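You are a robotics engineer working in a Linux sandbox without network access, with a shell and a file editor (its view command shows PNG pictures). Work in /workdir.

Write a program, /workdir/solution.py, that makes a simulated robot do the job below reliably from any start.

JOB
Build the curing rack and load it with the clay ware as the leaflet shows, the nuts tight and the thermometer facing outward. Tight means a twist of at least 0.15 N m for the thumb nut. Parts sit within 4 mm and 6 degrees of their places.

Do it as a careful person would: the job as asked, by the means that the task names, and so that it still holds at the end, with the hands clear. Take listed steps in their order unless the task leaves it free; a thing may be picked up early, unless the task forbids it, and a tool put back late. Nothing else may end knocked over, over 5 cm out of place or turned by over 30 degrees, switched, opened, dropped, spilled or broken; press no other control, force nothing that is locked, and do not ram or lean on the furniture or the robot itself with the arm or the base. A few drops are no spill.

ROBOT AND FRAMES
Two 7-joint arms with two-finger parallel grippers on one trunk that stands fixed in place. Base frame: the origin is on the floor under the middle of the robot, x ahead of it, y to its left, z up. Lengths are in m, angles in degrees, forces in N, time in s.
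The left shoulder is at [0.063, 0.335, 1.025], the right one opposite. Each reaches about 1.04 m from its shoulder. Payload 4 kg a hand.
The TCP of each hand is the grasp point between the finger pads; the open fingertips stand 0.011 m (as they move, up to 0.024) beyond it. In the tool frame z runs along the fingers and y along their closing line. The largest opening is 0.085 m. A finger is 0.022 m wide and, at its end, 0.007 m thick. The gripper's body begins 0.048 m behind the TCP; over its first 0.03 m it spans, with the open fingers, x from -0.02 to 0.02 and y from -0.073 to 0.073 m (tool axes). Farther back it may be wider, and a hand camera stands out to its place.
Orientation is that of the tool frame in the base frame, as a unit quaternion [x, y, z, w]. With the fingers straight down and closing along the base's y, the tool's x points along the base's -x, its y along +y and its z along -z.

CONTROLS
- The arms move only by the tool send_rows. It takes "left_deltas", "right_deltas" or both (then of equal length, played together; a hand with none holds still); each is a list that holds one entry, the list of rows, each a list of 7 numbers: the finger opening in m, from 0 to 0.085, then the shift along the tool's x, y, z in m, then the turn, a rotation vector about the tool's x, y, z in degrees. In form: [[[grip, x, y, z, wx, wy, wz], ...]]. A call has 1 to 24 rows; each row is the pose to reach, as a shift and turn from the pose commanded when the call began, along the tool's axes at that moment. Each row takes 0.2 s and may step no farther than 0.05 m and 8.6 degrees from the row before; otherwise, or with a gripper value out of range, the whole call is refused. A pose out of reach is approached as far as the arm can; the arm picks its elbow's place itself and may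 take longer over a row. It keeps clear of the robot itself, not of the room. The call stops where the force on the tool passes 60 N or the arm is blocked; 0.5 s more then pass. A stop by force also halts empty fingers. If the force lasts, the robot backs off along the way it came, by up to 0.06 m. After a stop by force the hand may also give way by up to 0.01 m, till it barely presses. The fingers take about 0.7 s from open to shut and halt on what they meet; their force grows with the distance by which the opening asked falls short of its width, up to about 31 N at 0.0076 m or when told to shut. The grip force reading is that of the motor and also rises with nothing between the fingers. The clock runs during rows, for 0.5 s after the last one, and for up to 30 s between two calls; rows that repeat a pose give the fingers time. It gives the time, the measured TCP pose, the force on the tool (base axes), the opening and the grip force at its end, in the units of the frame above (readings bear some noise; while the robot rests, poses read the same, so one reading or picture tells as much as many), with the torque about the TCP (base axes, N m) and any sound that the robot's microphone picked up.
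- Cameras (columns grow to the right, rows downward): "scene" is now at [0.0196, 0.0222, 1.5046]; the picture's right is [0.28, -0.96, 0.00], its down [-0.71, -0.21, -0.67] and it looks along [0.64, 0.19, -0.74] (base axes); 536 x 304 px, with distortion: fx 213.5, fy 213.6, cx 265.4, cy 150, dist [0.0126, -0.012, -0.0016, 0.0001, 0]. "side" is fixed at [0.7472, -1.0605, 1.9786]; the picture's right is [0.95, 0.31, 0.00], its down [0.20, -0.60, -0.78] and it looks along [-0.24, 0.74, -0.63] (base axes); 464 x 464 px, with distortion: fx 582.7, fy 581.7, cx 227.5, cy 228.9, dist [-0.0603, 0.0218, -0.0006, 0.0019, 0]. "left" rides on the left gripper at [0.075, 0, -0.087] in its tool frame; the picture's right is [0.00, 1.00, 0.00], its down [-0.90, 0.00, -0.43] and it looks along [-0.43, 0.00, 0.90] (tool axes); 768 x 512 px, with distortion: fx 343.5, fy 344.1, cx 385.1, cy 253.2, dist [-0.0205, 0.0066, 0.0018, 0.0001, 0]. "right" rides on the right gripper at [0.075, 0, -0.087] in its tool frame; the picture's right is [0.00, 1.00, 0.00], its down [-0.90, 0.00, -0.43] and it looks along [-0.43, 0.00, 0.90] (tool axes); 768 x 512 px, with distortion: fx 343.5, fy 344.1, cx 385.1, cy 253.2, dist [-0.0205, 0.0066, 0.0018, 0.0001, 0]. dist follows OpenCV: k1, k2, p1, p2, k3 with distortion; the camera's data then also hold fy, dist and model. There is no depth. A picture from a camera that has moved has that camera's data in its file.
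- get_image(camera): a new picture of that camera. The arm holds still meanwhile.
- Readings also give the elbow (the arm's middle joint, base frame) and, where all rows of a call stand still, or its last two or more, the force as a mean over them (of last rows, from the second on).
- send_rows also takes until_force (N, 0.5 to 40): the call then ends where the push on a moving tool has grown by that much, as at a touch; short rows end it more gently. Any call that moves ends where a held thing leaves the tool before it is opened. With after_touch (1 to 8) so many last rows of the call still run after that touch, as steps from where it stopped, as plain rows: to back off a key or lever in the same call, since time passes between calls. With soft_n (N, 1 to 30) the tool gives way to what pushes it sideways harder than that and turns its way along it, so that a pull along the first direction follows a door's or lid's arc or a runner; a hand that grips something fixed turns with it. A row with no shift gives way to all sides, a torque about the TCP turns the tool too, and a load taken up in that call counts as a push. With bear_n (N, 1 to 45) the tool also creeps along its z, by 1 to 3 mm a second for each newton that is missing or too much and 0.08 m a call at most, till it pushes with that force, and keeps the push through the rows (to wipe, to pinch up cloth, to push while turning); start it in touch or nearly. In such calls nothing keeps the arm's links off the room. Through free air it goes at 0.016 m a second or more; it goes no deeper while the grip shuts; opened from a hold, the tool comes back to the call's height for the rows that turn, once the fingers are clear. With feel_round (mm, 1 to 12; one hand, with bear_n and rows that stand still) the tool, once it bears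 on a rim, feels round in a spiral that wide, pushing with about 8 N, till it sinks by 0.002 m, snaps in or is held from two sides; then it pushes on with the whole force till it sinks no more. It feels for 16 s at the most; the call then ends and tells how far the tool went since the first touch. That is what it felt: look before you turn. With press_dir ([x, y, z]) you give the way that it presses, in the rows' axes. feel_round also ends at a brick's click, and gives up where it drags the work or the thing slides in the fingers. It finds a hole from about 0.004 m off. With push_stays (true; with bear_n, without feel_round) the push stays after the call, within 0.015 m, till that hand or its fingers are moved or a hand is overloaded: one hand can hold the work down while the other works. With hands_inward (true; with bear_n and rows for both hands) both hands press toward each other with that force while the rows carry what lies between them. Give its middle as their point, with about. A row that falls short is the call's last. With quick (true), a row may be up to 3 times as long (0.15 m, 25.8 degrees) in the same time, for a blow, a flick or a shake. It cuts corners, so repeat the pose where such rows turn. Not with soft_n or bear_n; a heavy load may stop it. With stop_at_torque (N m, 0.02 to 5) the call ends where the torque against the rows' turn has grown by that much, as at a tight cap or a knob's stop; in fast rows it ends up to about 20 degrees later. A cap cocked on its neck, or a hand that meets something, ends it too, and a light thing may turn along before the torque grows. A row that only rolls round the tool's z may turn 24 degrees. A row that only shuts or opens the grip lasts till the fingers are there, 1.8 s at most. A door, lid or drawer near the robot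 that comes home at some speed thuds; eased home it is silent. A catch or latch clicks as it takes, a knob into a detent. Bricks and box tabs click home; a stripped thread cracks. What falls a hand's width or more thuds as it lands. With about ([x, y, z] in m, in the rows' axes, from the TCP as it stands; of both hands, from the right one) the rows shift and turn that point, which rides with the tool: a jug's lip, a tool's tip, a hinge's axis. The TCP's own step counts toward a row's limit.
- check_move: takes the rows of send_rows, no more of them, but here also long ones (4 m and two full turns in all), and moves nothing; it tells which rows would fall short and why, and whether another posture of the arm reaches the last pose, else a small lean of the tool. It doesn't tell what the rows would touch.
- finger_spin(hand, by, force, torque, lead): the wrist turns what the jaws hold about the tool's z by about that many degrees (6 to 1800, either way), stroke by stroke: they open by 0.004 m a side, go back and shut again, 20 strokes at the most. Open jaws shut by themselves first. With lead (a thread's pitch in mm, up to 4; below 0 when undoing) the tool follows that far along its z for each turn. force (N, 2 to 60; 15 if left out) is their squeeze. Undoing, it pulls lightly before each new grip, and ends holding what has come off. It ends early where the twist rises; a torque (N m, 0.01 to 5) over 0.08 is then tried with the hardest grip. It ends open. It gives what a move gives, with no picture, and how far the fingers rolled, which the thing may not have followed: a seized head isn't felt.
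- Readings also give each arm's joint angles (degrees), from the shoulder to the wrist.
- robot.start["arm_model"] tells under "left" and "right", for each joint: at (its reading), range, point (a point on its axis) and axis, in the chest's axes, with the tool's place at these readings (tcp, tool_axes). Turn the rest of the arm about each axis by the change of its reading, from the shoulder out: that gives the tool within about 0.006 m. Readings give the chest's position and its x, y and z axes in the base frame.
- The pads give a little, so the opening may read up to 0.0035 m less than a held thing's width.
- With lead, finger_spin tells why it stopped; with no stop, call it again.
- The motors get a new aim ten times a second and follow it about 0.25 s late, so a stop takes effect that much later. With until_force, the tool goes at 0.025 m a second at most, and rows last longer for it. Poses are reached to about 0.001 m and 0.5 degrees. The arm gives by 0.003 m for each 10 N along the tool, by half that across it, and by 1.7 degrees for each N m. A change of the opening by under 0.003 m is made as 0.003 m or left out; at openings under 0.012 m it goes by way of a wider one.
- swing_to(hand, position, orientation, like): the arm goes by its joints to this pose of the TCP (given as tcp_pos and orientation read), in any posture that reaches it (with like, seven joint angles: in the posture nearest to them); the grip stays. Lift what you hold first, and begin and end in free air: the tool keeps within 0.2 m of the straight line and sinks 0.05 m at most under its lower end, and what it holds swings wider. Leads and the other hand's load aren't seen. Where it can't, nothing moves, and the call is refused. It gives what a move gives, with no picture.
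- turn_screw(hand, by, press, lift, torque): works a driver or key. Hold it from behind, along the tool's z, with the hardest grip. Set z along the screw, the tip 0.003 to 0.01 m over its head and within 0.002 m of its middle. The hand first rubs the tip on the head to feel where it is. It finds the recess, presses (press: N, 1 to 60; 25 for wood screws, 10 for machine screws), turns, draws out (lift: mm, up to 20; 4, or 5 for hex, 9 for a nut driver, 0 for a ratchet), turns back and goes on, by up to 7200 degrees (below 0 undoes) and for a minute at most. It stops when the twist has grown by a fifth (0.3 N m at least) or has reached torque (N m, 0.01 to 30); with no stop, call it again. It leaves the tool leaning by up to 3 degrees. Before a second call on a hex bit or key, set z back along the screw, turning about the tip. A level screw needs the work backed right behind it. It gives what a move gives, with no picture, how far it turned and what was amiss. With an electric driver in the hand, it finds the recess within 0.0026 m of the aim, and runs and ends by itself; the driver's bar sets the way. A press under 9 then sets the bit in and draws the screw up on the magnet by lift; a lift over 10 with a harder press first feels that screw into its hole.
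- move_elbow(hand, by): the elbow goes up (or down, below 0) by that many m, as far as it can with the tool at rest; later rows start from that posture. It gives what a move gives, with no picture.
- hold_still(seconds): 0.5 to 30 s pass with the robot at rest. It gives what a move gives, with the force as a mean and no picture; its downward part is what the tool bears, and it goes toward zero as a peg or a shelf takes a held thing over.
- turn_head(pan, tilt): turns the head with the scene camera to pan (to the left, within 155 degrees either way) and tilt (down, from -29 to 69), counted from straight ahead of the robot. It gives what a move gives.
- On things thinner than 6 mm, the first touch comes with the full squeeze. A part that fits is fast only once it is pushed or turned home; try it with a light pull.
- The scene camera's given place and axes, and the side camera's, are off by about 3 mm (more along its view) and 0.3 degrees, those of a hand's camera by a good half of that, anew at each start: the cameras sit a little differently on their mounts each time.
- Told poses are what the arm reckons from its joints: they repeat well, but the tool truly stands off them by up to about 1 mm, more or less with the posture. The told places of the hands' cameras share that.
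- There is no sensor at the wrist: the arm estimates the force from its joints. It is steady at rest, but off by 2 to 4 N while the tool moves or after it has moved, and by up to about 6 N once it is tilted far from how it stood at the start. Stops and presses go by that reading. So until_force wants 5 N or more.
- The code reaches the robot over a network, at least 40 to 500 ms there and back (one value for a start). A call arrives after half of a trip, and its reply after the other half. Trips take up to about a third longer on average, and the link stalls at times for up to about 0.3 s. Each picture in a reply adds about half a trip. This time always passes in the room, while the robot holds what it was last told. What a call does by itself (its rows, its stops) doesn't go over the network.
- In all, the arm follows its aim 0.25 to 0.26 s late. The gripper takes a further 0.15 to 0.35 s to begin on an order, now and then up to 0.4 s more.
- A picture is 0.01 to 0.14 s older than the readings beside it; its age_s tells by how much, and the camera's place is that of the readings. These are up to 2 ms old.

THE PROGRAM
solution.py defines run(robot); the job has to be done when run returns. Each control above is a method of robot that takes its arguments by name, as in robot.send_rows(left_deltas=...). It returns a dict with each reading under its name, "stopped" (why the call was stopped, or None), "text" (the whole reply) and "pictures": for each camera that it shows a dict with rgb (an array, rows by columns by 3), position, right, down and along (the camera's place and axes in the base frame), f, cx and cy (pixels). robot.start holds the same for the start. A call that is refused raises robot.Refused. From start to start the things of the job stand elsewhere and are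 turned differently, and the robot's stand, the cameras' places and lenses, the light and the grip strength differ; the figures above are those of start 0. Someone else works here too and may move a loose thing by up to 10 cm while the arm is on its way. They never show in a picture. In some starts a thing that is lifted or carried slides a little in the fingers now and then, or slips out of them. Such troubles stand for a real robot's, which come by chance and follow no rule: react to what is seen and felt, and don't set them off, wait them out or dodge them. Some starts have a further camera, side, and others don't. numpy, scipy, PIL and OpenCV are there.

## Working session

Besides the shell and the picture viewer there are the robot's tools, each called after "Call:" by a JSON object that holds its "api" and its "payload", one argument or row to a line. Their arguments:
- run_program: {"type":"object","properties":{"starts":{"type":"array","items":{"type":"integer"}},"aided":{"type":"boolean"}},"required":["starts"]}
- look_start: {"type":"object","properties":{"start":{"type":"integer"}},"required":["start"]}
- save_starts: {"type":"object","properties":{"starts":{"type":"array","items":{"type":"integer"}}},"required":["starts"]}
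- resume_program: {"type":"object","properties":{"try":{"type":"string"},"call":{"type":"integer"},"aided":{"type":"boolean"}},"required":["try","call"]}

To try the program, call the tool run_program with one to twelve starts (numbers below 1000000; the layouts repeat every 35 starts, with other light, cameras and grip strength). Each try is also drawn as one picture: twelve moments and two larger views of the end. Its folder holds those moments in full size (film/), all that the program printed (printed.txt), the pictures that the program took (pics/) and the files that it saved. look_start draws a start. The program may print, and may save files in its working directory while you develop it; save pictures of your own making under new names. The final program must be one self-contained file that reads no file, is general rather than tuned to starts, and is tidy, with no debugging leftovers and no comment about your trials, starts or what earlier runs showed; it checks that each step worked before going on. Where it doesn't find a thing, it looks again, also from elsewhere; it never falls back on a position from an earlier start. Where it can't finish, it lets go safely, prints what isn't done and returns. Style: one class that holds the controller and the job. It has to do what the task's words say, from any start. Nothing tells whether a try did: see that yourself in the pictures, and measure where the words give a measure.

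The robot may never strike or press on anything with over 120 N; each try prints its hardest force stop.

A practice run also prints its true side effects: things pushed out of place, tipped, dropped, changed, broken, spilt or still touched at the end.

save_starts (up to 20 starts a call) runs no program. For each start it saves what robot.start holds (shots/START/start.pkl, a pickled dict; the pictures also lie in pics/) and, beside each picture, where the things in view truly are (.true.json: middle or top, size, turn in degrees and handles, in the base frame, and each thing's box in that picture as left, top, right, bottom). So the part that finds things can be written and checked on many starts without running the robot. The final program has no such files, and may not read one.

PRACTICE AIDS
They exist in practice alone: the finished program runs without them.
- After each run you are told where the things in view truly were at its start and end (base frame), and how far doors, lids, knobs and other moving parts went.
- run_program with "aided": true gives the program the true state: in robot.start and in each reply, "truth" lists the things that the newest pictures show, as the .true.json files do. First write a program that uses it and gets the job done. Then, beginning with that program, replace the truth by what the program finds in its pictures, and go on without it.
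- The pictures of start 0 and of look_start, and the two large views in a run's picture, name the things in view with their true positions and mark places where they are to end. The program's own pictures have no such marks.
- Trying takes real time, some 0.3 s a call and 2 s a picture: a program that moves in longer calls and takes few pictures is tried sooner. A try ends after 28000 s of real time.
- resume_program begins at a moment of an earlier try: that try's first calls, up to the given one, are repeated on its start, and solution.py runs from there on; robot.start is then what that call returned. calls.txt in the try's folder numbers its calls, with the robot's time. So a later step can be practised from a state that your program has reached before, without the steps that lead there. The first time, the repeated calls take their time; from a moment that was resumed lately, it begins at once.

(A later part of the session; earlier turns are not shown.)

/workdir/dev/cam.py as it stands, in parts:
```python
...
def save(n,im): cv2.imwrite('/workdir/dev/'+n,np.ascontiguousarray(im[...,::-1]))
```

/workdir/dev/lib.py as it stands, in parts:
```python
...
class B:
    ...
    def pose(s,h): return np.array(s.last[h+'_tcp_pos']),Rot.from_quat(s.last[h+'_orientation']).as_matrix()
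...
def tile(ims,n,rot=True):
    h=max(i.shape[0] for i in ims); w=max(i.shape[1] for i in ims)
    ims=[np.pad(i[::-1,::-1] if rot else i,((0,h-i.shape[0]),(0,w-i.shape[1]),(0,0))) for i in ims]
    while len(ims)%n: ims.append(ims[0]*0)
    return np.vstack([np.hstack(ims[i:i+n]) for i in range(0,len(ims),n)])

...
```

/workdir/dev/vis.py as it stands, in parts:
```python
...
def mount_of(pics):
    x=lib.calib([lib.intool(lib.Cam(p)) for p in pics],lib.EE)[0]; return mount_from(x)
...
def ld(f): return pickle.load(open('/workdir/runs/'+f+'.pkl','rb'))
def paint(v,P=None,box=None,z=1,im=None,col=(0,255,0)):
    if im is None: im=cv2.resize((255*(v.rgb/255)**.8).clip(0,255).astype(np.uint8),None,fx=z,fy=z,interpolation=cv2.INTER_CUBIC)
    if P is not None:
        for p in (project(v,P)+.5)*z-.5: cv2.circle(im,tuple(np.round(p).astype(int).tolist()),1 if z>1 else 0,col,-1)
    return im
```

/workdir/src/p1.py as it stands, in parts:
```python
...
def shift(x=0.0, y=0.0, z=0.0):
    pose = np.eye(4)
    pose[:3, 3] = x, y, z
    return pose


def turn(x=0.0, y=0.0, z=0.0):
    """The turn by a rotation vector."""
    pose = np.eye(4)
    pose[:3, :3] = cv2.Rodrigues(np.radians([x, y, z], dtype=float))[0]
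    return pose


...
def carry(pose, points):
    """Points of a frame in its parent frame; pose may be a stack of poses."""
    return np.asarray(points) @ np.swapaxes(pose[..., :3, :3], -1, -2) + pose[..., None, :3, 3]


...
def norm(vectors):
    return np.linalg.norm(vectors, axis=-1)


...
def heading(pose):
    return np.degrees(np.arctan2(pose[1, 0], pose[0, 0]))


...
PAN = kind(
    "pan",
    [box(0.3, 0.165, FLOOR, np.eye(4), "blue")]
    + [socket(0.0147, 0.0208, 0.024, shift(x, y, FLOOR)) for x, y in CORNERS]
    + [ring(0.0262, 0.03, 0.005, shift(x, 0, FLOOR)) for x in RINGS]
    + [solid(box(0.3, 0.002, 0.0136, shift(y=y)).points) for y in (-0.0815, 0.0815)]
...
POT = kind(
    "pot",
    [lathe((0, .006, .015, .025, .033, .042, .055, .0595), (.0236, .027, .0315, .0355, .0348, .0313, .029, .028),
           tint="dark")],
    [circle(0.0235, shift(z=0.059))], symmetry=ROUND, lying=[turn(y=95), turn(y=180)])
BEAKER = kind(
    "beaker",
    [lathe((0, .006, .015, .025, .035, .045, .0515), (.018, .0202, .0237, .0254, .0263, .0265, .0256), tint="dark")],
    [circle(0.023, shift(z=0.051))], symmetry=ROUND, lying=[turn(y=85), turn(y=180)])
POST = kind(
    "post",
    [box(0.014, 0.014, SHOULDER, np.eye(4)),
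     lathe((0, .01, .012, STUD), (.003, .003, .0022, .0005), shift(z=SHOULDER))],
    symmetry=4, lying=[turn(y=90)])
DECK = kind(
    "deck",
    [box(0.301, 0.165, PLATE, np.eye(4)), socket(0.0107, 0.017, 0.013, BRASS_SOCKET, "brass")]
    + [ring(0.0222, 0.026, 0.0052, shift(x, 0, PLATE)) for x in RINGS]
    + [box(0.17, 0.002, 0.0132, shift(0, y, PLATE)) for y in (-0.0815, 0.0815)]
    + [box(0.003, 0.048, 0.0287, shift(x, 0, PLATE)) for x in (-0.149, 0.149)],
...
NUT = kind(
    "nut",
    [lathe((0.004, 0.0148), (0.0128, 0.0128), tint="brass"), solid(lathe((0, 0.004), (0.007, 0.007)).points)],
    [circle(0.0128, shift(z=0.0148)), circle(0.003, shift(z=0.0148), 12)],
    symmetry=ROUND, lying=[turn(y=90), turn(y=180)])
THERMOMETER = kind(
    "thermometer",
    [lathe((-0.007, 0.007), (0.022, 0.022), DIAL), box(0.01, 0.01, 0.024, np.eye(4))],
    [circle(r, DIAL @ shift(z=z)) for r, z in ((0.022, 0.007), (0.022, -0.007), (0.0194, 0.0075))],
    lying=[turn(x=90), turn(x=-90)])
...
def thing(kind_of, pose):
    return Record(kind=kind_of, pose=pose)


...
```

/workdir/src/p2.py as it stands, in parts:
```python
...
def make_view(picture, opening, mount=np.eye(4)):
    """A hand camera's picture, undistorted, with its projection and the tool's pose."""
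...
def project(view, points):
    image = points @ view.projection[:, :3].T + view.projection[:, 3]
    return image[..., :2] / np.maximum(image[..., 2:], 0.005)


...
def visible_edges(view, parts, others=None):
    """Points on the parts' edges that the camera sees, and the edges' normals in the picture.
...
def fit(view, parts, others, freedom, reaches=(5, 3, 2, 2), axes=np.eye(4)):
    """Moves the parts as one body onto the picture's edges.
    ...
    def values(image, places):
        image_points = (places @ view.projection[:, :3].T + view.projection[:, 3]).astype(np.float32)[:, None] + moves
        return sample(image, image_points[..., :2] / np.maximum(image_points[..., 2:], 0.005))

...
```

```bash
cd /workdir; cat dev/lib.py; cat dev/vis.py; cat dev/show.py dev/sheet.py; nproc; free -m
```

```text
import numpy as np, cv2, json, pickle
from scipy.spatial.transform import Rotation as Rot
np.set_printoptions(precision=4,suppress=True,linewidth=170)
def Rz(a): return Rot.from_euler('z',a,degrees=True).as_matrix()
def down(yaw=0., pitch=0., roll=0.):
    R0=np.diag([-1.,1.,-1.])
    return Rz(yaw)@Rot.from_euler('y',-pitch,degrees=True).as_matrix()@Rot.from_euler('x',roll,degrees=True).as_matrix()@R0
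SIDE={'left':1,'right':-1}
def ik(h,p,R):
    s=SIDE[h]; S=np.array([.06,.33*s,1.025]); W=np.array(p)-.3095*R[:,2]-S
    d=np.linalg.norm(W); b=np.arctan2(W[1],W[0]); A,Bb=.4208,.3143
    c=(d*d-A*A-Bb*Bb)/(2*A*Bb); j4=np.arccos(np.clip(c,-1,1))
    j2=np.arccos(W[2]/d)-np.arctan2(Bb*np.sin(j4),A+Bb*np.cos(j4))
    F=Rot.from_euler('ZY',[b,j2+j4]).as_matrix()
    e=Rot.from_matrix(F.T@R).as_euler('ZYZ',degrees=True)
    w=lambda a:(a+180)%360-180
    return np.array([-s*np.degrees(b),np.degrees(j2),0,np.degrees(j4),s*e[0],e[1],w(s*(e[2]+180))]),d
class B:
    def __init__(s,robot):
        s.r=robot; s.last=robot.start; s.grip={'left':.085,'right':.085}; s.n=0
    def pose(s,h): return np.array(s.last[h+'_tcp_pos']),Rot.from_quat(s.last[h+'_orientation']).as_matrix()
    def show(s,h,tag=''):
        l=s.last; print(tag,'t',l['clock'],l[h+'_tcp_pos'],'F',l[h+'_ft_force'],'T',l[h+'_ft_torque'],'w',l[h+'_width'],l[h+'_gripper_force'],l['stopped'] or '',{k:v for k,v in l.items() if not k.startswith(('left','right','chest','head','text','truth','pictures','clock','stopped'))} or '')
    def go(s,h,p,R=None,grip=None,step=.045,rstep=8,hold=1,**kw):
        if grip is not None: s.grip[h]=grip
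        while True:
            p0,R0=s.pose(h)
            if R is None: R=R0
            d=R0.T@(np.array(p)-p0); w=Rot.from_matrix(R0.T@R).as_rotvec(degrees=True)
            n=int(max(1,np.ceil(np.linalg.norm(d)/step),np.ceil(np.linalg.norm(w)/rstep)))
            m=min(n,24-hold)
            rows=[[s.grip[h],*(d*k/n),*(w*k/n)] for k in range(1,m+1)]
            if m==n: rows+= [rows[-1]]*hold
            s.last=s.r.send_rows(**{h+'_deltas':[[list(map(float,r)) for r in rows]]},**kw)
            if m==n or s.last['stopped']: return s.last
    def jaw(s,h,w,n=3):
        s.grip[h]=w; s.last=s.r.send_rows(**{h+'_deltas':[[[w,0,0,0,0,0,0]]*n]}); return s.last
    def swing(s,h,p,R):
        q,_=ik(h,p,R)
        s.last=s.r.swing_to(hand=h,position=list(map(float,p)),orientation=list(map(float,Rot.from_matrix(R).as_quat())),like=list(map(float,q)))
    def pic(s,c,name):
        r=s.r.get_image(camera=c); p=r['pictures'][c]
        pickle.dump({'pic':p,'r':{k:v for k,v in r.items() if k!='pictures'},'last':{k:v for k,v in s.last.items() if k!='pictures'}},open(name+'.pkl','wb'))
        return r
    def truth(s,name,c='scene'):
        return [t for t in s.r.get_image(camera=c)['truth'] if name in t['name']]
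import numpy as np, cv2, pickle, json
from scipy.optimize import least_squares
class Cam:
    def __init__(s,p):
        s.rgb=p.get('rgb'); s.c=np.array(p['position'],float)
        R=np.array([p['right'],p['down'],p['along']],float); u,_,v=np.linalg.svd(R); s.R=u@v
        s.K=np.array([[p['f'],0,p['cx']],[0,p.get('fy',p['f']),p['cy']],[0,0,1.]]); s.d=np.array(p.get('dist',[0]*5),float)
    def proj(s,P):
        P=np.asarray(P,float); q=(P-s.c)@s.R.T; x=q[...,0]/q[...,2]; y=q[...,1]/q[...,2]; r=x*x+y*y
        k1,k2,p1,p2,k3=s.d; g=1+r*(k1+r*(k2+r*k3))
        return np.stack([s.K[0,0]*(x*g+2*p1*x*y+p2*(r+2*x*x))+s.K[0,2], s.K[1,1]*(y*g+p1*(r+2*y*y)+2*p2*x*y)+s.K[1,2]],-1)
    def ray(s,uv):
        uv=np.asarray(uv,float); n=cv2.undistortPoints(uv.reshape(-1,1,2),s.K,s.d).reshape(-1,2)
        return (np.c_[n,np.ones(len(n))]@s.R).reshape(uv.shape[:-1]+(3,))
    def onz(s,uv,z):
        d=s.ray(uv); return s.c+d*((z-s.c[2])/d[...,2])[...,None]
    def plane(s,o,ex,ey,w,h,res):
        a=(np.arange(int(w/res))+.5)*res-w/2; b=(np.arange(int(h/res))+.5)*res-h/2
        P=np.asarray(o)+a[None,:,None]*np.asarray(ex)+b[:,None,None]*np.asarray(ey)
        uv=s.proj(P).astype(np.float32); return cv2.remap(s.rgb,uv[...,0],uv[...,1],cv2.INTER_CUBIC)

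def circ(c,r,n=32,a0=0,a1=2*np.pi):
    a=a0+(np.arange(n)+.5)*(a1-a0)/n
    return np.asarray(c)+r*np.c_[np.cos(a),np.sin(a),0*a], np.c_[-np.sin(a),np.cos(a),0*a]
def seg(a,b,n,m=.12):
    a=np.asarray(a,float);b=np.asarray(b,float); t=np.linspace(m,1-m,n)[:,None]
    return a+t*(b-a), np.tile((b-a)/np.linalg.norm(b-a),(n,1))
def rect(c,w,h,n=5,m=.18):
    c=np.asarray(c,float); K=[c+[sx*w/2,sy*h/2,0] for sx,sy in((1,-1),(1,1),(-1,1),(-1,-1))]
    return cat([seg(K[i],K[(i+1)%4],n,m) for i in range(4)])
def cat(L): return np.vstack([l[0] for l in L]),np.vstack([l[1] for l in L])
def place(PT,x,y,yaw,z=0):
    c,s=np.cos(yaw),np.sin(yaw); R=np.array([[c,-s,0],[s,c,0],[0,0,1]])
    return PT[0]@R.T+[x,y,z],PT[1]@R.T
def fmask(c):
    m=np.ones((512,768),bool); m[290:,:290]=0; m[290:,480:]=0; m[460:]=0; return m
def search(c,P,T,rng):
    uv=c.proj(P); t=c.proj(P+T*1e-4)-uv; t/=np.linalg.norm(t,axis=1)[:,None]+1e-12; n=np.c_[t[:,1],-t[:,0]]
    s=np.arange(-rng-1,rng+1.01,.5)
    if not hasattr(c,'f'): c.f=cv2.GaussianBlur(c.rgb.astype(np.float32),(0,0),.6); c.m=fmask(c)
    pr=0
    for k in (-1,0,1):
        q=(uv[:,None]+s[None,:,None]*n[:,None]+k*t[:,None]).astype(np.float32)
        pr=pr+cv2.remap(c.f,q[...,0],q[...,1],cv2.INTER_LINEAR)/3
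    g=np.linalg.norm(pr[:,2:]-pr[:,:-2],axis=2); s=s[1:-1]
    pk=(g[:,1:-1]>=g[:,2:])&(g[:,1:-1]>g[:,:-2])
    k=np.argmax(pk*np.sqrt(g[:,1:-1])*np.exp(-.5*(s[1:-1]/rng)**2*2),1)+1; i=np.arange(len(P))
    a,b,d=g[i,k-1],g[i,k],g[i,k+1]; off=s[k]+.25*(a-d)/np.minimum(a-2*b+d,-1e-6)
    u=np.clip(uv.round().astype(int),0,[767,511])
    ok=(b>3)&pk.any(1)&(uv[:,0]>5)&(uv[:,0]<762)&(uv[:,1]>5)&c.m[u[:,1],u[:,0]]
    return uv+off[:,None]*n,n,ok
def fit(cams,model,x0,rngs=(5,3,2,2),sc=.001):
    x=np.array(x0,float)
    for rng in rngs:
        O=[search(c,*model(x,c),rng) for c in cams]
        def res(x): return np.concatenate([((c.proj(model(x,c)[0])-q)*n).sum(1)[ok] for c,(q,n,ok) in zip(cams,O)])
        r=least_squares(res,x,loss='cauchy',f_scale=rng/5,x_scale=sc,diff_step=None); x=r.x
    return x
def draw(c,P,z=3,box=None):
    uv=c.proj(P)
    if box is None: box=np.clip([uv[:,0].min()-15,uv[:,1].min()-15,uv[:,0].max()+15,uv[:,1].max()+15],0,[767,511,767,511]).astype(int)
    im=cv2.resize(c.rgb[box[1]:box[3],box[0]:box[2]],None,fx=z,fy=z,interpolation=cv2.INTER_CUBIC)
    for p in (uv-box[:2]+.5)*z-.5: cv2.circle(im,tuple(np.round(p).astype(int)),1,(0,255,0),-1)
    return im
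def tile(ims,n,rot=True):
    h=max(i.shape[0] for i in ims); w=max(i.shape[1] for i in ims)
    ims=[np.pad(i[::-1,::-1] if rot else i,((0,h-i.shape[0]),(0,w-i.shape[1]),(0,0))) for i in ims]
    while len(ims)%n: ims.append(ims[0]*0)
    return np.vstack([np.hstack(ims[i:i+n]) for i in range(0,len(ims),n)])

import copy
def corr(c,x):
    d=copy.copy(c); d.c=c.c+x[:3]@c.R; d.R=Rot.from_rotvec(x[3:6]).as_matrix()@c.R; return d
_a=np.arctan2(.4307,.9025); MR=np.array([[0,1,0],[-np.cos(_a),0,-np.sin(_a)],[-np.sin(_a),0,np.cos(_a)]]); MP=np.array([.075,0,-.0872])
def intool(c):
    e=copy.copy(c); e.R=MR.copy(); e.c=MP.copy(); return e
N=[3,4,8,8,3,3,8,5,4]
def model(E):
    P,T=cat([seg(a,b,n,.02) for (a,b),n in zip(E,N)]); m=np.array([1,-1,1]); return np.vstack([P,P*m]),np.vstack([T,-T*m])
SIG=np.array([.001,.001,.002,.0016,.0016,.0016]); GAM=1.
def prep(k):
    if not hasattr(k,'g'):
        g=cv2.GaussianBlur(((k.rgb.astype(np.float32)/255)**GAM).mean(2)*2,(0,0),.7); k.g=np.dstack(np.gradient(g)[::-1])
def prof(k,P,T,s):
    uv=k.proj(P); t=k.proj(P+T*1e-4)-uv; t/=np.linalg.norm(t,axis=1)[:,None]; n=np.c_[t[:,1],-t[:,0]]
    q=(uv[:,None]+s[None,:,None]*n[:,None]).astype(np.float32)
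    return uv,n,(cv2.remap(k.g,q[...,0],q[...,1],cv2.INTER_LINEAR)*n[:,None]).sum(2)
def calib(cs,E):
    P,T=model(E); [prep(k) for k in cs]; k=cs[0]
    uv,n,_=prof(k,P,T,np.zeros(1)); J=np.stack([((corr(k,np.eye(6)[i]*1e-4).proj(P)-uv)*n).sum(1)/1e-4 for i in range(3)],1)
    s=np.arange(-40,40.1,.5); g=np.mean([np.clip(prof(k,P,T,s)[2],0,.08) for k in cs],0)
    gr=np.stack(np.meshgrid(*[np.arange(-r,r+.1,.4)*.001 for r in (5,5,8)],indexing='ij'),-1).reshape(-1,3)
    sc=g[np.arange(len(P)),np.clip(((gr@J.T+40)*2).round().astype(int),0,160)].sum(1)
    x=np.r_[gr[sc.argmax()],0,0,0]
    for rng in (2.5,1.5):
        O=[]; s=np.arange(-rng-.5,rng+.6,.5)
        for k in cs:
            uv,n,g=prof(corr(k,x),P,T,s); j=g[:,1:-1].argmax(1)+1; i=np.arange(len(P)); a,b,d=g[i,j-1],g[i,j],g[i,j+1]
            O.append((uv+(s[j]+.25*(a-d)/np.minimum(a-2*b+d,-1e-6))[:,None]*n,n,(b>.02/GAM**2)&(b>=a)&(b>=d)))
        def res(x):
            uv=corr(cs[0],x).proj(P); w=len(cs)**.5; return np.concatenate([(((uv-q)*n).sum(1)+x[6])[ok] for q,n,ok in O]+[np.tile(x/np.r_[SIG,.3]*.1,40*len(cs))])
        r=least_squares(res,np.r_[x[:6],0],loss='cauchy',f_scale=.4,x_scale=np.r_[SIG,.3]); x=r.x
    return x[:6],[(q-x[6]*n,n,ok) for q,n,ok in O],np.median(abs(r.fun[:-280*len(cs)]))
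EE=np.array([[[0.0105, -0.04842, 0.00862], [0.01049, -0.04186, 0.00852]], [[0.00685, -0.04248, 0.01141], [-0.00552, -0.04243, 0.01134]], [[-0.01122, -0.04265, 0.00684], [-0.01143, -0.04275, -0.02449]], [[0.01065, -0.0442, -0.0246], [0.01045, -0.04433, 0.00698]], [[0.01064, -0.04929, 0.00062], [0.01066, -0.04916, 0.00767]], [[0.01038, -0.0487, -0.02536], [0.01045, -0.04431, -0.02525]], [[0.01179, -0.03341, -0.0431], [0.0118, -0.0242, -0.05385]], [[0.01706, -0.01319, -0.05199], [0.01709, -0.00706, -0.05201]], [[0.0183, -0.00622, -0.05291], [0.01572, -0.0006, -0.05294]]])

S4=[(1,1),(1,-1),(-1,1),(-1,-1)]
def tip(w): return np.sqrt(.0575**2-(w/2-.0055)**2)-.033
class X(B):
    def cal(s,h,x=None):
        if not hasattr(s,'mx'): s.mx={}
        s.mx[h]=calib([intool(Cam(s.pic(h,'cal'+h)['pictures'][h]))],EE)[0] if x is None else np.array(x); print('mount',h,s.mx[h].round(5).tolist())
    def view(s,h,name):
        r=s.pic(h,name); c=Cam(r['pictures'][h]); R=c.R.T@MR; s.tool=(c.c-R@MP,R); s.T=r['truth']; return corr(c,s.mx[h])
    def exact(s,h,p,R,name='tmp'):
        for i in range(2):
            s.view(h,name); P,Q=s.tool; d=Q.T@(p-P); w=Rot.from_matrix(Q.T@R).as_rotvec(degrees=True)
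            print('  err',(d*1000).round(2),w.round(2))
            s.last=s.r.send_rows(**{h+'_deltas':[[[s.grip[h],*map(float,d),*map(float,w)]]*3]})
        s.view(h,name); P,Q=s.tool; print('  err',(Q.T@(p-P)*1000).round(2),Rot.from_matrix(Q.T@R).as_rotvec(degrees=True).round(2))
    def rel(s,h,d,n=4,hold=1,**kw):
        d=s.pose(h)[1].T@np.array(d,float); rows=[[s.grip[h],*map(float,d*k/n),0,0,0] for k in range(1,n+1)]
        s.last=s.r.send_rows(**{h+'_deltas':[rows+[rows[-1]]*hold]},**kw); return s.last
    def tr(s,name,near=None):
        L=[t for t in s.T if name in t['name']]
        if near is not None: L=sorted(L,key=lambda t:np.linalg.norm(np.array(t['centre'][:2])-near[:2]))[:1]
        print('  truth',name,[(t['centre'],t['yaw'],t['tilt']) for t in L]); return L
def socks(x,c): return place(cat([rect([a*.132,b*.063,.943],w,w) for a,b in S4 for w in (.0146,.0208)]),*x[:3])
def at(x,a,b,z): return np.array([x[0],x[1],z])+Rz(np.degrees(x[2]))@[a,b,0]
def box(c,size,yaw,cam,n=(3,3,6),bottom=False):
    R=Rz(np.degrees(yaw)); h=np.array(size)/2; e=(cam.c-c)@R; L=[]
    for k in range(3):
        i,j=(k+1)%3,(k+2)%3
        for a in (1,-1):
            for b in (1,-1):
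                if a*e[i]>h[i] or b*e[j]>h[j]:
                    p=np.zeros(3); p[i]=a*h[i]; p[j]=b*h[j]; d=np.eye(3)[k]*h[k]
                    if k<2 and p[2]<0 and not bottom: continue
                    L.append(seg(c+R@(p-d),c+R@(p+d),n[k]))
    return cat(L)
def rackm(x0,c):
    x0=np.array(x0); L=[]
    for a,b in S4: L+=[box(at(x0,a*.132,b*.063,.984),[.014,.014,.058],x0[2],c),box(at(x0,a*.132,b*.063,.931),[.0208,.0208,.024],x0[2],c,(3,3,2))]
    P,T=cat(L); return place((P-[x0[0],x0[1],0],T),0,0,-x0[2])
def fitrack(c,x0):
    m=rackm(x0,c); return fit([c],lambda x,c:place(m,*x),x0),m
def deckm(x,c): return place(cat([circ([a*.132,b*.063,x[3]],.0044,16) for a,b in S4]+[circ([a*.042,y,x[3]],.0036,12) for a in (-1,1) for y in (.022,.05)]+[circ([a,0,x[3]+.0052],r) for a in (-.08,0,.08) for r in (.0222,.026)]),*x[:3])
def roll(b,h,a,step=15,dz=0,hold=1,**kw):
    n=int(np.ceil(abs(a)/step)); rows=[[b.grip[h],0,0,dz*k/n,0,0,a*k/n] for k in range(1,n+1)]
    b.last=b.r.send_rows(**{h+'_deltas':[rows+[rows[-1]]*hold]},**kw); return b.last
import sys,glob,pickle,time
exec(open('/workdir/src/p1.py').read()+open('/workdir/src/p2.py').read())
np.set_printoptions(precision=4,suppress=True,linewidth=170)
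import lib
from cam import save
from ef import tile
def mount_of(pics):
    x=lib.calib([lib.intool(lib.Cam(p)) for p in pics],lib.EE)[0]; return mount_from(x)
def mount_from(x):
    x=np.array(x); M=shift(*x[:3]); M[:3,:3]=Rotation.from_rotvec(x[3:6]).as_matrix().T; return M
M3={'left':mount_from([-0.00052, 0.00061, 0.00243, -0.00075, 6e-05, -0.00229]),'right':mount_from([0.00189, 0.00046, 0.00026, 0.00061, -0.00088, -0.00024])}
def ld(f): return pickle.load(open('/workdir/runs/'+f+'.pkl','rb'))
def paint(v,P=None,box=None,z=1,im=None,col=(0,255,0)):
    if im is None: im=cv2.resize((255*(v.rgb/255)**.8).clip(0,255).astype(np.uint8),None,fx=z,fy=z,interpolation=cv2.INTER_CUBIC)
    if P is not None:
        for p in (project(v,P)+.5)*z-.5: cv2.circle(im,tuple(np.round(p).astype(int).tolist()),1 if z>1 else 0,col,-1)
    return im
import sys
from cam import *; from ef import tile
d='/workdir/runs/'+sys.argv[1]+'/'; n=int(sys.argv[2]); box=eval(sys.argv[3]); z=float(sys.argv[4])
ims=[]
for k in sys.argv[5:]:
    im=(cv2.imread(d+'pics/'+k+'.png')[...,::-1] if k[0].isdigit() else load(d+k+'.pkl').rgb)
    im=cv2.resize(im[box[1]:box[3],box[0]:box[2]],None,fx=z,fy=z,interpolation=cv2.INTER_CUBIC if z>1 else cv2.INTER_AREA)
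    im=np.ascontiguousarray((255*(im/255.)**.8).astype(np.uint8)[::-1,::-1]); cv2.putText(im,k,(4,16),0,.5,(0,255,0),1); ims.append(im)
save('a.png',tile(ims,n,False))
import sys,glob
from cam import *; from ef import tile
pat,n,z=sys.argv[1],int(sys.argv[2]),float(sys.argv[3]); ims=[]
for name in sys.argv[4:]:
  for f in sorted(glob.glob(f'/workdir/runs/{pat}/{name}.pkl')):
    im=cv2.resize(load(f).rgb,None,fx=z,fy=z,interpolation=cv2.INTER_AREA); cv2.putText(im,f.split('/')[-2][9:]+' '+name,(4,16),0,.5,(0,255,0),1); ims.append(im)
save('a.png',tile(ims,n,False))
2
               total        used        free      shared  buff/cache   available
Mem:            3984         336        3373          13         497        3647
Swap:              0           0           0
```

View /workdir/start0/pics/000_side.png

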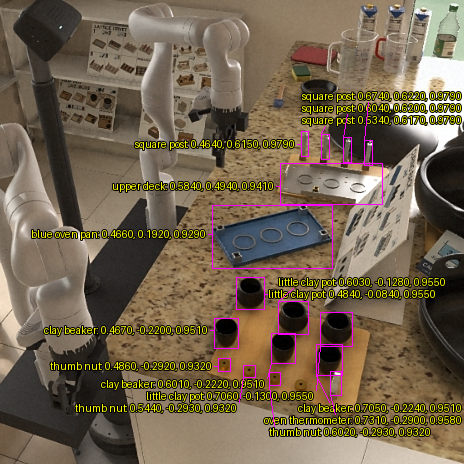

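```bash
cd /workdir/dev; python3 sheet.py '018_start37' 3 0.62 right0 right1 right2 right3 left0 left1 left2 left3 scene; head -40 all.txt; ls ../runs/005_start0 ../runs/006_start0 ../runs/018_start37 ../shots | head -150
```

```text
== 0 ['scene', 'right', 'left', 'side'] [0.342, 0.1566, 1.1902] [0.3196, -0.5627, 1.1302] [16.4, 48.0] [0.0001, 0.0002, 1.025]
   blue oven pan [0.3, 0.165, 0.028] z [0.915, 0.943] (0.466,0.192,-140)
   clay beaker [0.055, 0.055, 0.052] z [0.925, 0.977] (0.467,-0.220,115) (0.601,-0.222,-91) (0.705,-0.224,-91)
   little clay pot [0.073, 0.073, 0.061] z [0.925, 0.986] (0.484,-0.084,-152) (0.603,-0.128,-91) (0.706,-0.130,-91)
   oven thermometer [0.044, 0.014, 0.067] z [0.925, 0.992] (0.731,-0.290,-91)
   square post [0.014, 0.014, 0.108] z [0.925, 1.033] (0.464,0.615,-88) (0.534,0.617,-88) (0.604,0.620,-88) (0.674,0.622,-88)
   thumb nut [0.026, 0.026, 0.015] z [0.925, 0.94] (0.486,-0.292,-91) (0.544,-0.293,-91) (0.602,-0.293,-91)
   upper deck [0.3, 0.165, 0.032] z [0.925, 0.957] (0.584,0.494,2)
== 1 ['scene', 'right', 'left', 'side'] [0.441, 0.1286, 1.1303] [0.3623, -0.2837, 1.1659] [8.0, 47.2] [0.0001, 0.0001, 1.0248]
   blue oven pan [0.3, 0.165, 0.028] z [0.915, 0.943] (0.492,0.050,119)
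   clay beaker [0.055, 0.055, 0.052] z [0.925, 0.977] (0.483,-0.321,-89) (0.587,-0.319,-89) (0.691,-0.318,-89)
   little clay pot [0.073, 0.073, 0.061] z [0.925, 0.986] (0.482,-0.227,-89) (0.586,-0.225,-89) (0.690,-0.224,-89)
   oven thermometer [0.044, 0.014, 0.067] z [0.925, 0.992] (0.719,-0.383,-89)
   square post [0.014, 0.014, 0.108] z [0.925, 1.033] (0.493,0.536,-90) (0.563,0.536,-90) (0.633,0.536,-90) (0.703,0.536,-90)
   thumb nut [0.026, 0.026, 0.015] z [0.925, 0.94] (0.474,-0.392,-89) (0.532,-0.391,-89) (0.590,-0.390,-89)
   upper deck [0.3, 0.165, 0.032] z [0.925, 0.957] (0.608,0.411,0)
== 2 ['scene', 'right', 'left', 'side'] [0.3999, 0.2266, 1.1719] [0.3525, -0.1309, 1.2056] [12.5, 44.0] [-0.0001, -0.0, 1.025]
   blue oven pan [0.3, 0.165, 0.028] z [0.915, 0.943] (0.514,0.230,92)
   clay beaker [0.055, 0.055, 0.052] z [0.925, 0.977] (0.492,-0.208,-88) (0.628,-0.213,6) (0.700,-0.200,-88)
   little clay pot [0.073, 0.073, 0.061] z [0.911, 0.991] (0.493,-0.046,95) (0.592,-0.110,-88) (0.723,-0.105,20)
   oven thermometer [0.044, 0.014, 0.067] z [0.925, 0.992] (0.729,-0.265,-88)
   square post [0.014, 0.014, 0.108] z [0.925, 1.033] (0.479,0.621,-88) (0.549,0.623,-88) (0.619,0.626,-88) (0.688,0.629,-88)
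   thumb nut [0.026, 0.026, 0.015] z [0.925, 0.94] (0.485,-0.279,-88) (0.543,-0.277,-88) (0.601,-0.275,-88)
   upper deck [0.3, 0.165, 0.032] z [0.925, 0.957] (0.599,0.500,2)
== 3 ['scene', 'right', 'left', 'side'] [0.3694, 0.0734, 1.1298] [0.3787, -0.2625, 1.1307] [4.2, 46.6] [-0.0002, -0.0001, 1.0247]
   blue oven pan [0.3, 0.165, 0.028] z [0.915, 0.943] (0.470,0.042,-91)
   clay beaker [0.055, 0.055, 0.052] z [0.925, 0.977] (0.495,-0.342,-90) (0.582,-0.347,9) (0.728,-0.336,167)
   little clay pot [0.073, 0.073, 0.061] z [0.925, 0.986] (0.462,-0.215,-164) (0.599,-0.248,-90) (0.703,-0.248,-90)
   oven thermometer [0.044, 0.014, 0.067] z [0.925, 0.992] (0.730,-0.408,-90)
   square post [0.014, 0.014, 0.108] z [0.925, 1.033] (0.480,0.467,-90) (0.550,0.467,-90) (0.620,0.467,-90) (0.690,0.467,-90)
   thumb nut [0.026, 0.026, 0.015] z [0.925, 0.94] (0.485,-0.413,-90) (0.543,-0.413,-90) (0.601,-0.413,-90)
   upper deck [0.3, 0.165, 0.032] z [0.925, 0.957] (0.595,0.342,0)
== 4 ['scene', 'right', 'left', 'side'] [0.3546, 0.124, 1.1665] [0.3873, -0.2481, 1.1778] [7.0, 47.2] [-0.0003, -0.0, 1.0249]
   blue oven pan [0.3, 0.165, 0.028] z [0.915, 0.943] (0.463,0.059,-140)
   clay beaker [0.055, 0.055, 0.052] z [0.925, 0.977] (0.470,-0.291,-5) (0.599,-0.292,-90) (0.703,-0.292,-90)
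   little clay pot [0.073, 0.073, 0.061] z [0.925, 0.986] (0.473,-0.170,155) (0.599,-0.198,-90) (0.703,-0.198,-90)
   oven thermometer [0.044, 0.014, 0.067] z [0.925, 0.992] (0.730,-0.358,-90)
   square post [0.014, 0.014, 0.108] z [0.925, 1.033] (0.485,0.518,-88) (0.555,0.521,-88) (0.625,0.524,-88) (0.695,0.526,-88)
   thumb nut [0.026, 0.026, 0.015] z [0.925, 0.94] (0.485,-0.363,-90) (0.543,-0.363,-90) (0.601,-0.363,-90)
   upper deck [0.3, 0.165, 0.032] z [0.925, 0.957] (0.605,0.398,2)
../runs/005_start0:
calls.txt
deck0.pkl
deck0.png
deck1.pkl
deck1.png
deck2.pkl
deck2.png
deck3.pkl
deck3.png
film
film.png
lf0.pkl
lf0.png
lf1.pkl
lf1.png
lf2.pkl
lf2.png
lf3.pkl
lf3.png
lf4.pkl
lf4.png
lf5.pkl
lf5.png
pics
printed.txt
solution.py
ware0.pkl
ware0.png
ware1.pkl
ware1.png
ware2.pkl
ware2.png
ware3.pkl
ware3.png

../runs/006_start0:
bk0.pkl
bk0.png
calls.txt
deck0.pkl
deck0.png
deck1.pkl
deck1.png
deck2.pkl
deck2.png
deck3.pkl
deck3.png
deck4.pkl
deck4.png
film
film.png
lf0.pkl
lf0.png
lf1.pkl
lf1.png
lf2.pkl
lf2.png
lf3.pkl
lf3.png
lf4.pkl
lf4.png
lf5.pkl
lf5.png
lf6.pkl
lf6.png
lf7.pkl
lf7.png
lf8.pkl
lf8.png
nut0.pkl
nut0.png
nut1.pkl
nut1.png
pan0.pkl
pan0.png
pan1.pkl
pan1.png
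pan2.pkl
pan2.png
pan3.pkl
pan3.png
pan4.pkl
pan4.png
pan5.pkl
pan5.png
pics
post0.pkl
post0.png
post1.pkl
post1.png
post2.pkl
post2.png
pot0.pkl
pot0.png
printed.txt
solution.py
th0.pkl
th0.png
th1.pkl
th1.png
th2.pkl
th2.png
th3.pkl
th3.png

../runs/018_start37:
calls.txt
film
film.png
left0.pkl
left1.pkl
left2.pkl
left3.pkl
pics
printed.txt
right0.pkl
right1.pkl
right2.pkl
right3.pkl
scene.pkl
solution.py

../shots:
0
1
10
11
12
13
14
15
16
17
18
19
2
20
21
22
23
24
25
26
27
28
29
3
30
31
```

View /workdir/dev/a.png

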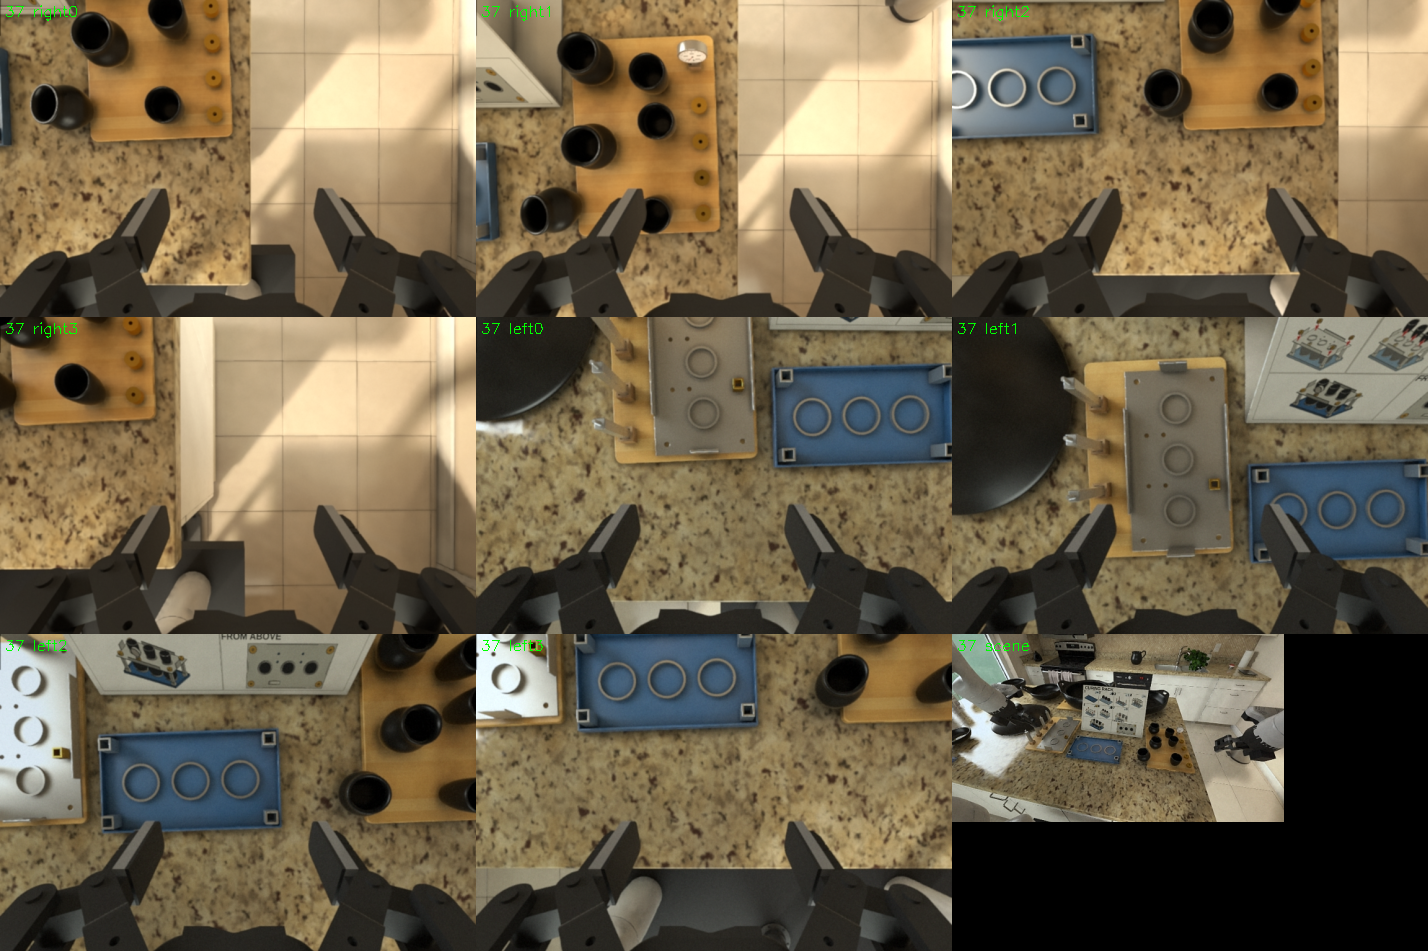

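```bash
cd /workdir/dev; cat >> vis.py <<'E'
KINDS={'blue oven pan':PAN,'little clay pot':POT,'clay beaker':BEAKER,'square post':POST,'upper deck':DECK,'thumb nut':NUT,'oven thermometer':THERMOMETER}
def truths(r):
    L=[]
    for t in r['truth']:
        k=KINDS.get(t['name'])
        if k is None: continue
        p=thing(k,shift(*t['centre'])@turn(z=t['yaw'])@shift(*-k.middle)); p.t=t; L.append(p)
    return L
def crop(v,im,P,z,m=20):
    q=project(v,P); a=np.clip(q.min(0)-m,0,[767,511]).astype(int); b=np.clip(q.max(0)+m,0,[767,511]).astype(int)
    return im[a[1]*z:b[1]*z,a[0]*z:b[0]*z]
E
cat > t4.py <<'E'
from vis import *
for f in ['006_start0/pot0','006_start0/bk0','006_start0/th0','006_start0/nut0']:
    d=ld(f); print(f,d.keys(),d['pic']['position'],d['pic']['along'], d['r'].get('right_width'))
    for t in d['r']['truth'][:16]: print('   ',t)
    break
for k in KINDS.values(): print(k.name,k.middle,k.points.max(0)-k.points.min(0))
E
python3 t4.py; python3 sheet.py '006_start0' 4 0.45 pot0 bk0 th0 th1 th2 th3 nut0 nut1 post0 post1 post2 lf0
```

```text
006_start0/pot0 dict_keys(['pic', 'r']) [ 0.2842 -0.0849  1.0421] [ 0.7975 -0.0028 -0.6034] None
    {'name': 'blue oven pan', 'centre': [0.466, 0.192, 0.929], 'size': [0.3, 0.165, 0.028], 'yaw': -140.0, 'tilt': 0, 'foot_top_z': [0.915, 0.943]}
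    {'name': 'upper deck', 'centre': [0.584, 0.494, 0.941], 'size': [0.3, 0.165, 0.032], 'yaw': 2.0, 'tilt': 0, 'foot_top_z': [0.925, 0.957]}
    {'name': 'square post', 'centre': [0.464, 0.615, 0.979], 'size': [0.014, 0.014, 0.108], 'yaw': -88.0, 'tilt': 0, 'foot_top_z': [0.925, 1.033]}
    {'name': 'square post', 'centre': [0.534, 0.617, 0.979], 'size': [0.014, 0.014, 0.108], 'yaw': -88.0, 'tilt': 0, 'foot_top_z': [0.925, 1.033]}
    {'name': 'square post', 'centre': [0.604, 0.62, 0.979], 'size': [0.014, 0.014, 0.108], 'yaw': -88.0, 'tilt': 0, 'foot_top_z': [0.925, 1.033]}
    {'name': 'square post', 'centre': [0.674, 0.622, 0.979], 'size': [0.014, 0.014, 0.108], 'yaw': -88.0, 'tilt': 0, 'foot_top_z': [0.925, 1.033]}
    {'name': 'little clay pot', 'centre': [0.484, -0.084, 0.955], 'size': [0.073, 0.073, 0.061], 'yaw': -152.0, 'tilt': 0, 'foot_top_z': [0.925, 0.986]}
    {'name': 'clay beaker', 'centre': [0.467, -0.22, 0.951], 'size': [0.055, 0.055, 0.052], 'yaw': 115.0, 'tilt': 0, 'foot_top_z': [0.925, 0.977]}
    {'name': 'little clay pot', 'centre': [0.603, -0.128, 0.955], 'size': [0.073, 0.073, 0.061], 'yaw': -91.0, 'tilt': 0, 'foot_top_z': [0.925, 0.986]}
    {'name': 'clay beaker', 'centre': [0.601, -0.222, 0.951], 'size': [0.055, 0.055, 0.052], 'yaw': -91.0, 'tilt': 0, 'foot_top_z': [0.925, 0.977]}
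    {'name': 'little clay pot', 'centre': [0.706, -0.13, 0.955], 'size': [0.073, 0.073, 0.061], 'yaw': -91.0, 'tilt': 0, 'foot_top_z': [0.925, 0.986]}
    {'name': 'clay beaker', 'centre': [0.705, -0.224, 0.951], 'size': [0.055, 0.055, 0.052], 'yaw': -91.0, 'tilt': 0, 'foot_top_z': [0.925, 0.977]}
    {'name': 'oven thermometer', 'centre': [0.731, -0.29, 0.958], 'size': [0.044, 0.014, 0.067], 'yaw': -91.0, 'tilt': 0, 'foot_top_z': [0.925, 0.992]}
    {'name': 'thumb nut', 'centre': [0.486, -0.292, 0.932], 'size': [0.026, 0.026, 0.015], 'yaw': -91.0, 'tilt': 0, 'foot_top_z': [0.925, 0.94]}
    {'name': 'thumb nut', 'centre': [0.544, -0.293, 0.932], 'size': [0.026, 0.026, 0.015], 'yaw': -91.0, 'tilt': 0, 'foot_top_z': [0.925, 0.94]}
    {'name': 'thumb nut', 'centre': [0.602, -0.293, 0.932], 'size': [0.026, 0.026, 0.015], 'yaw': -91.0, 'tilt': 0, 'foot_top_z': [0.925, 0.94]}
pan [0.    0.    0.014] [0.3   0.165 0.028]
pot [ 0.     -0.      0.0297] [0.0686 0.0686 0.0595]
beaker [ 0.     -0.      0.0257] [0.0512 0.0512 0.0515]
post [0.    0.    0.054] [0.014 0.014 0.108]
deck [0.    0.    0.016] [0.301 0.165 0.032]
nut [ 0.     -0.      0.0074] [0.0247 0.0247 0.0148]
thermometer [0.     0.     0.0331] [0.0425 0.014  0.0663]
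```

View /workdir/dev/a.png

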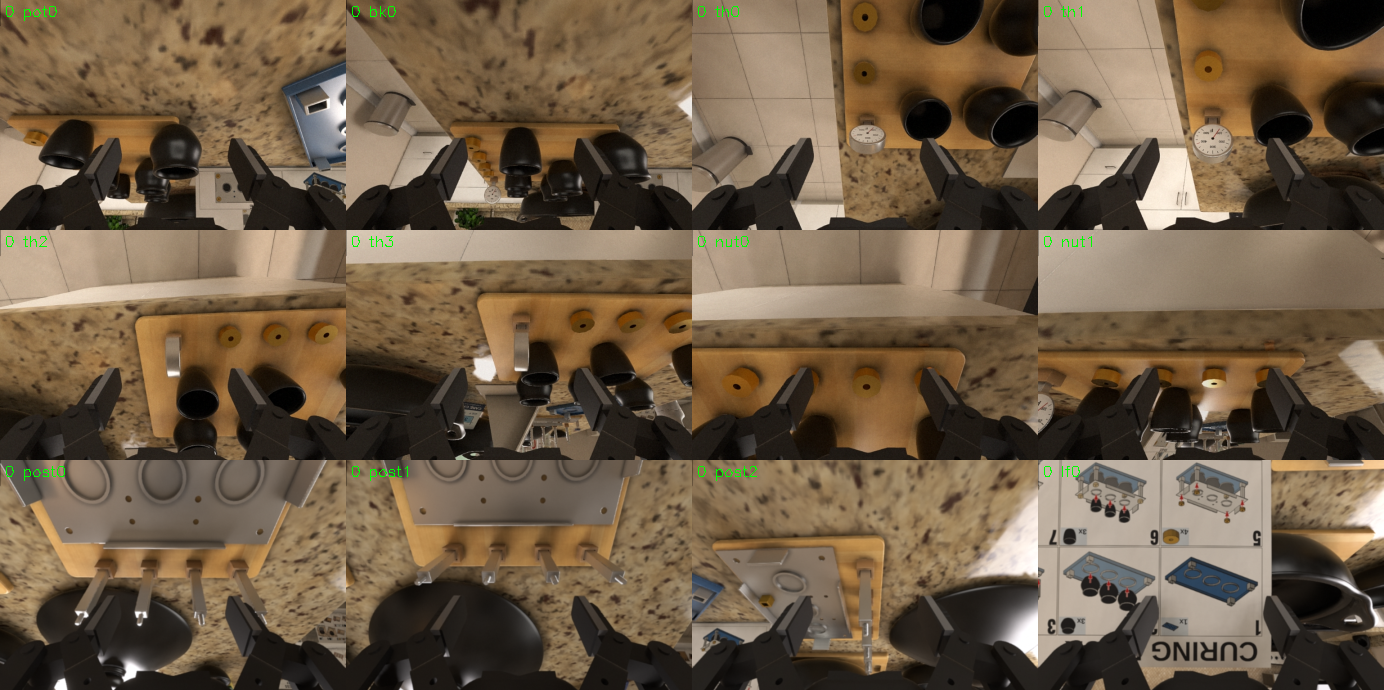

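```bash
cd /workdir/dev; cat > t4.py <<'E'
from vis import *
import sys
pics=[ld('006_start0/'+n)['pic'] for n in ('th0','nut0','pan0','deck0')]
def mounts(run,names):
    return {n:None for n in names}
MR=mount_of([ld('006_start0/'+n)['pic'] for n in ('th0','nut0','th2')]); ML=mount_of([ld('006_start0/'+n)['pic'] for n in ('post0','post1','deck0')])
print(MR[:3,3],ML[:3,3])
ims=[]
for name,M,kd,near in [('pot0',MR,POT,(.484,-.084)),('bk0',MR,BEAKER,(.467,-.22)),('th0',MR,BEAKER,(.705,-.224)),('th2',MR,BEAKER,(.705,-.224)),('th0',MR,POT,(.706,-.13)),('th0',MR,THERMOMETER,(.73,-.29)),('th1',MR,THERMOMETER,(.73,-.29)),('th2',MR,THERMOMETER,(.73,-.29)),('nut0',MR,NUT,(.544,-.293)),('nut1',MR,NUT,(.544,-.293)),('post0',ML,POST,(.534,.617)),('post1',ML,POST,(.604,.617))]:
    d=ld('006_start0/'+name); v=make_view(d['pic'],.085,M); T=truths(d['r'])
    p=min([t for t in T if t.kind is kd],key=lambda t:norm(t.pose[:2,3]-near)); O=[t for t in T if t is not p]
    t0=time.time(); m,q,n=fit(v,[p],O,[.004,.004,.0005,.3,.3,3 if kd.symmetry<9 else .01]); dt=time.time()-t0
    f=thing(kd,m@p.pose); print(name,kd.name,(f.pose[:3,3]-p.pose[:3,3])*1000,round(heading(f.pose)-heading(p.pose),1),round(q,2),n,round(dt,3))
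    P,_=visible_edges(v,[f],O); z=3
    ims.append(crop(v,paint(v,P,z=z),carry(f.pose,kd.points),z,8)[:460,:400])
save('a.png',tile(ims,4))
E
python3 t4.py
```

```text
[-0.0009 -0.0006  0.0004] [ 0.0003  0.0006 -0.0014]
pot0 pot [-0.1947  0.1195 -0.6197] -0.0 0.79 67 0.014
bk0 beaker [-1.0844  0.0552  0.0935] 0.0 0.94 64 0.015
th0 beaker [ 0.2016 -0.3577 -0.2017] 0.0 0.81 75 0.013
th2 beaker [ 0.0141 -0.2173  0.0586] 0.0 0.74 78 0.014
th0 pot [ 0.4909 -0.5728 -0.3763] 0.0 0.68 62 0.013
th0 thermometer [ 0.8074 -0.4163 -0.7607] -0.8 0.64 138 0.015
th1 thermometer [ 1.219  -0.4185 -0.8581] -0.3 0.65 143 0.016
th2 thermometer [ 0.2212  0.9725 -0.1736] -0.4 0.68 123 0.014
nut0 nut [-0.5646 -0.1935 -0.206 ] -0.0 0.94 88 0.013
nut1 nut [-0.5377  0.0249  0.0697] -0.0 0.9 77 0.013
post0 post [ 0.7649  1.0176 -0.0236] 1.2 0.61 62 0.014
post1 post [ 0.4745 -0.0773 -0.0838] -0.4 0.65 61 0.013
```

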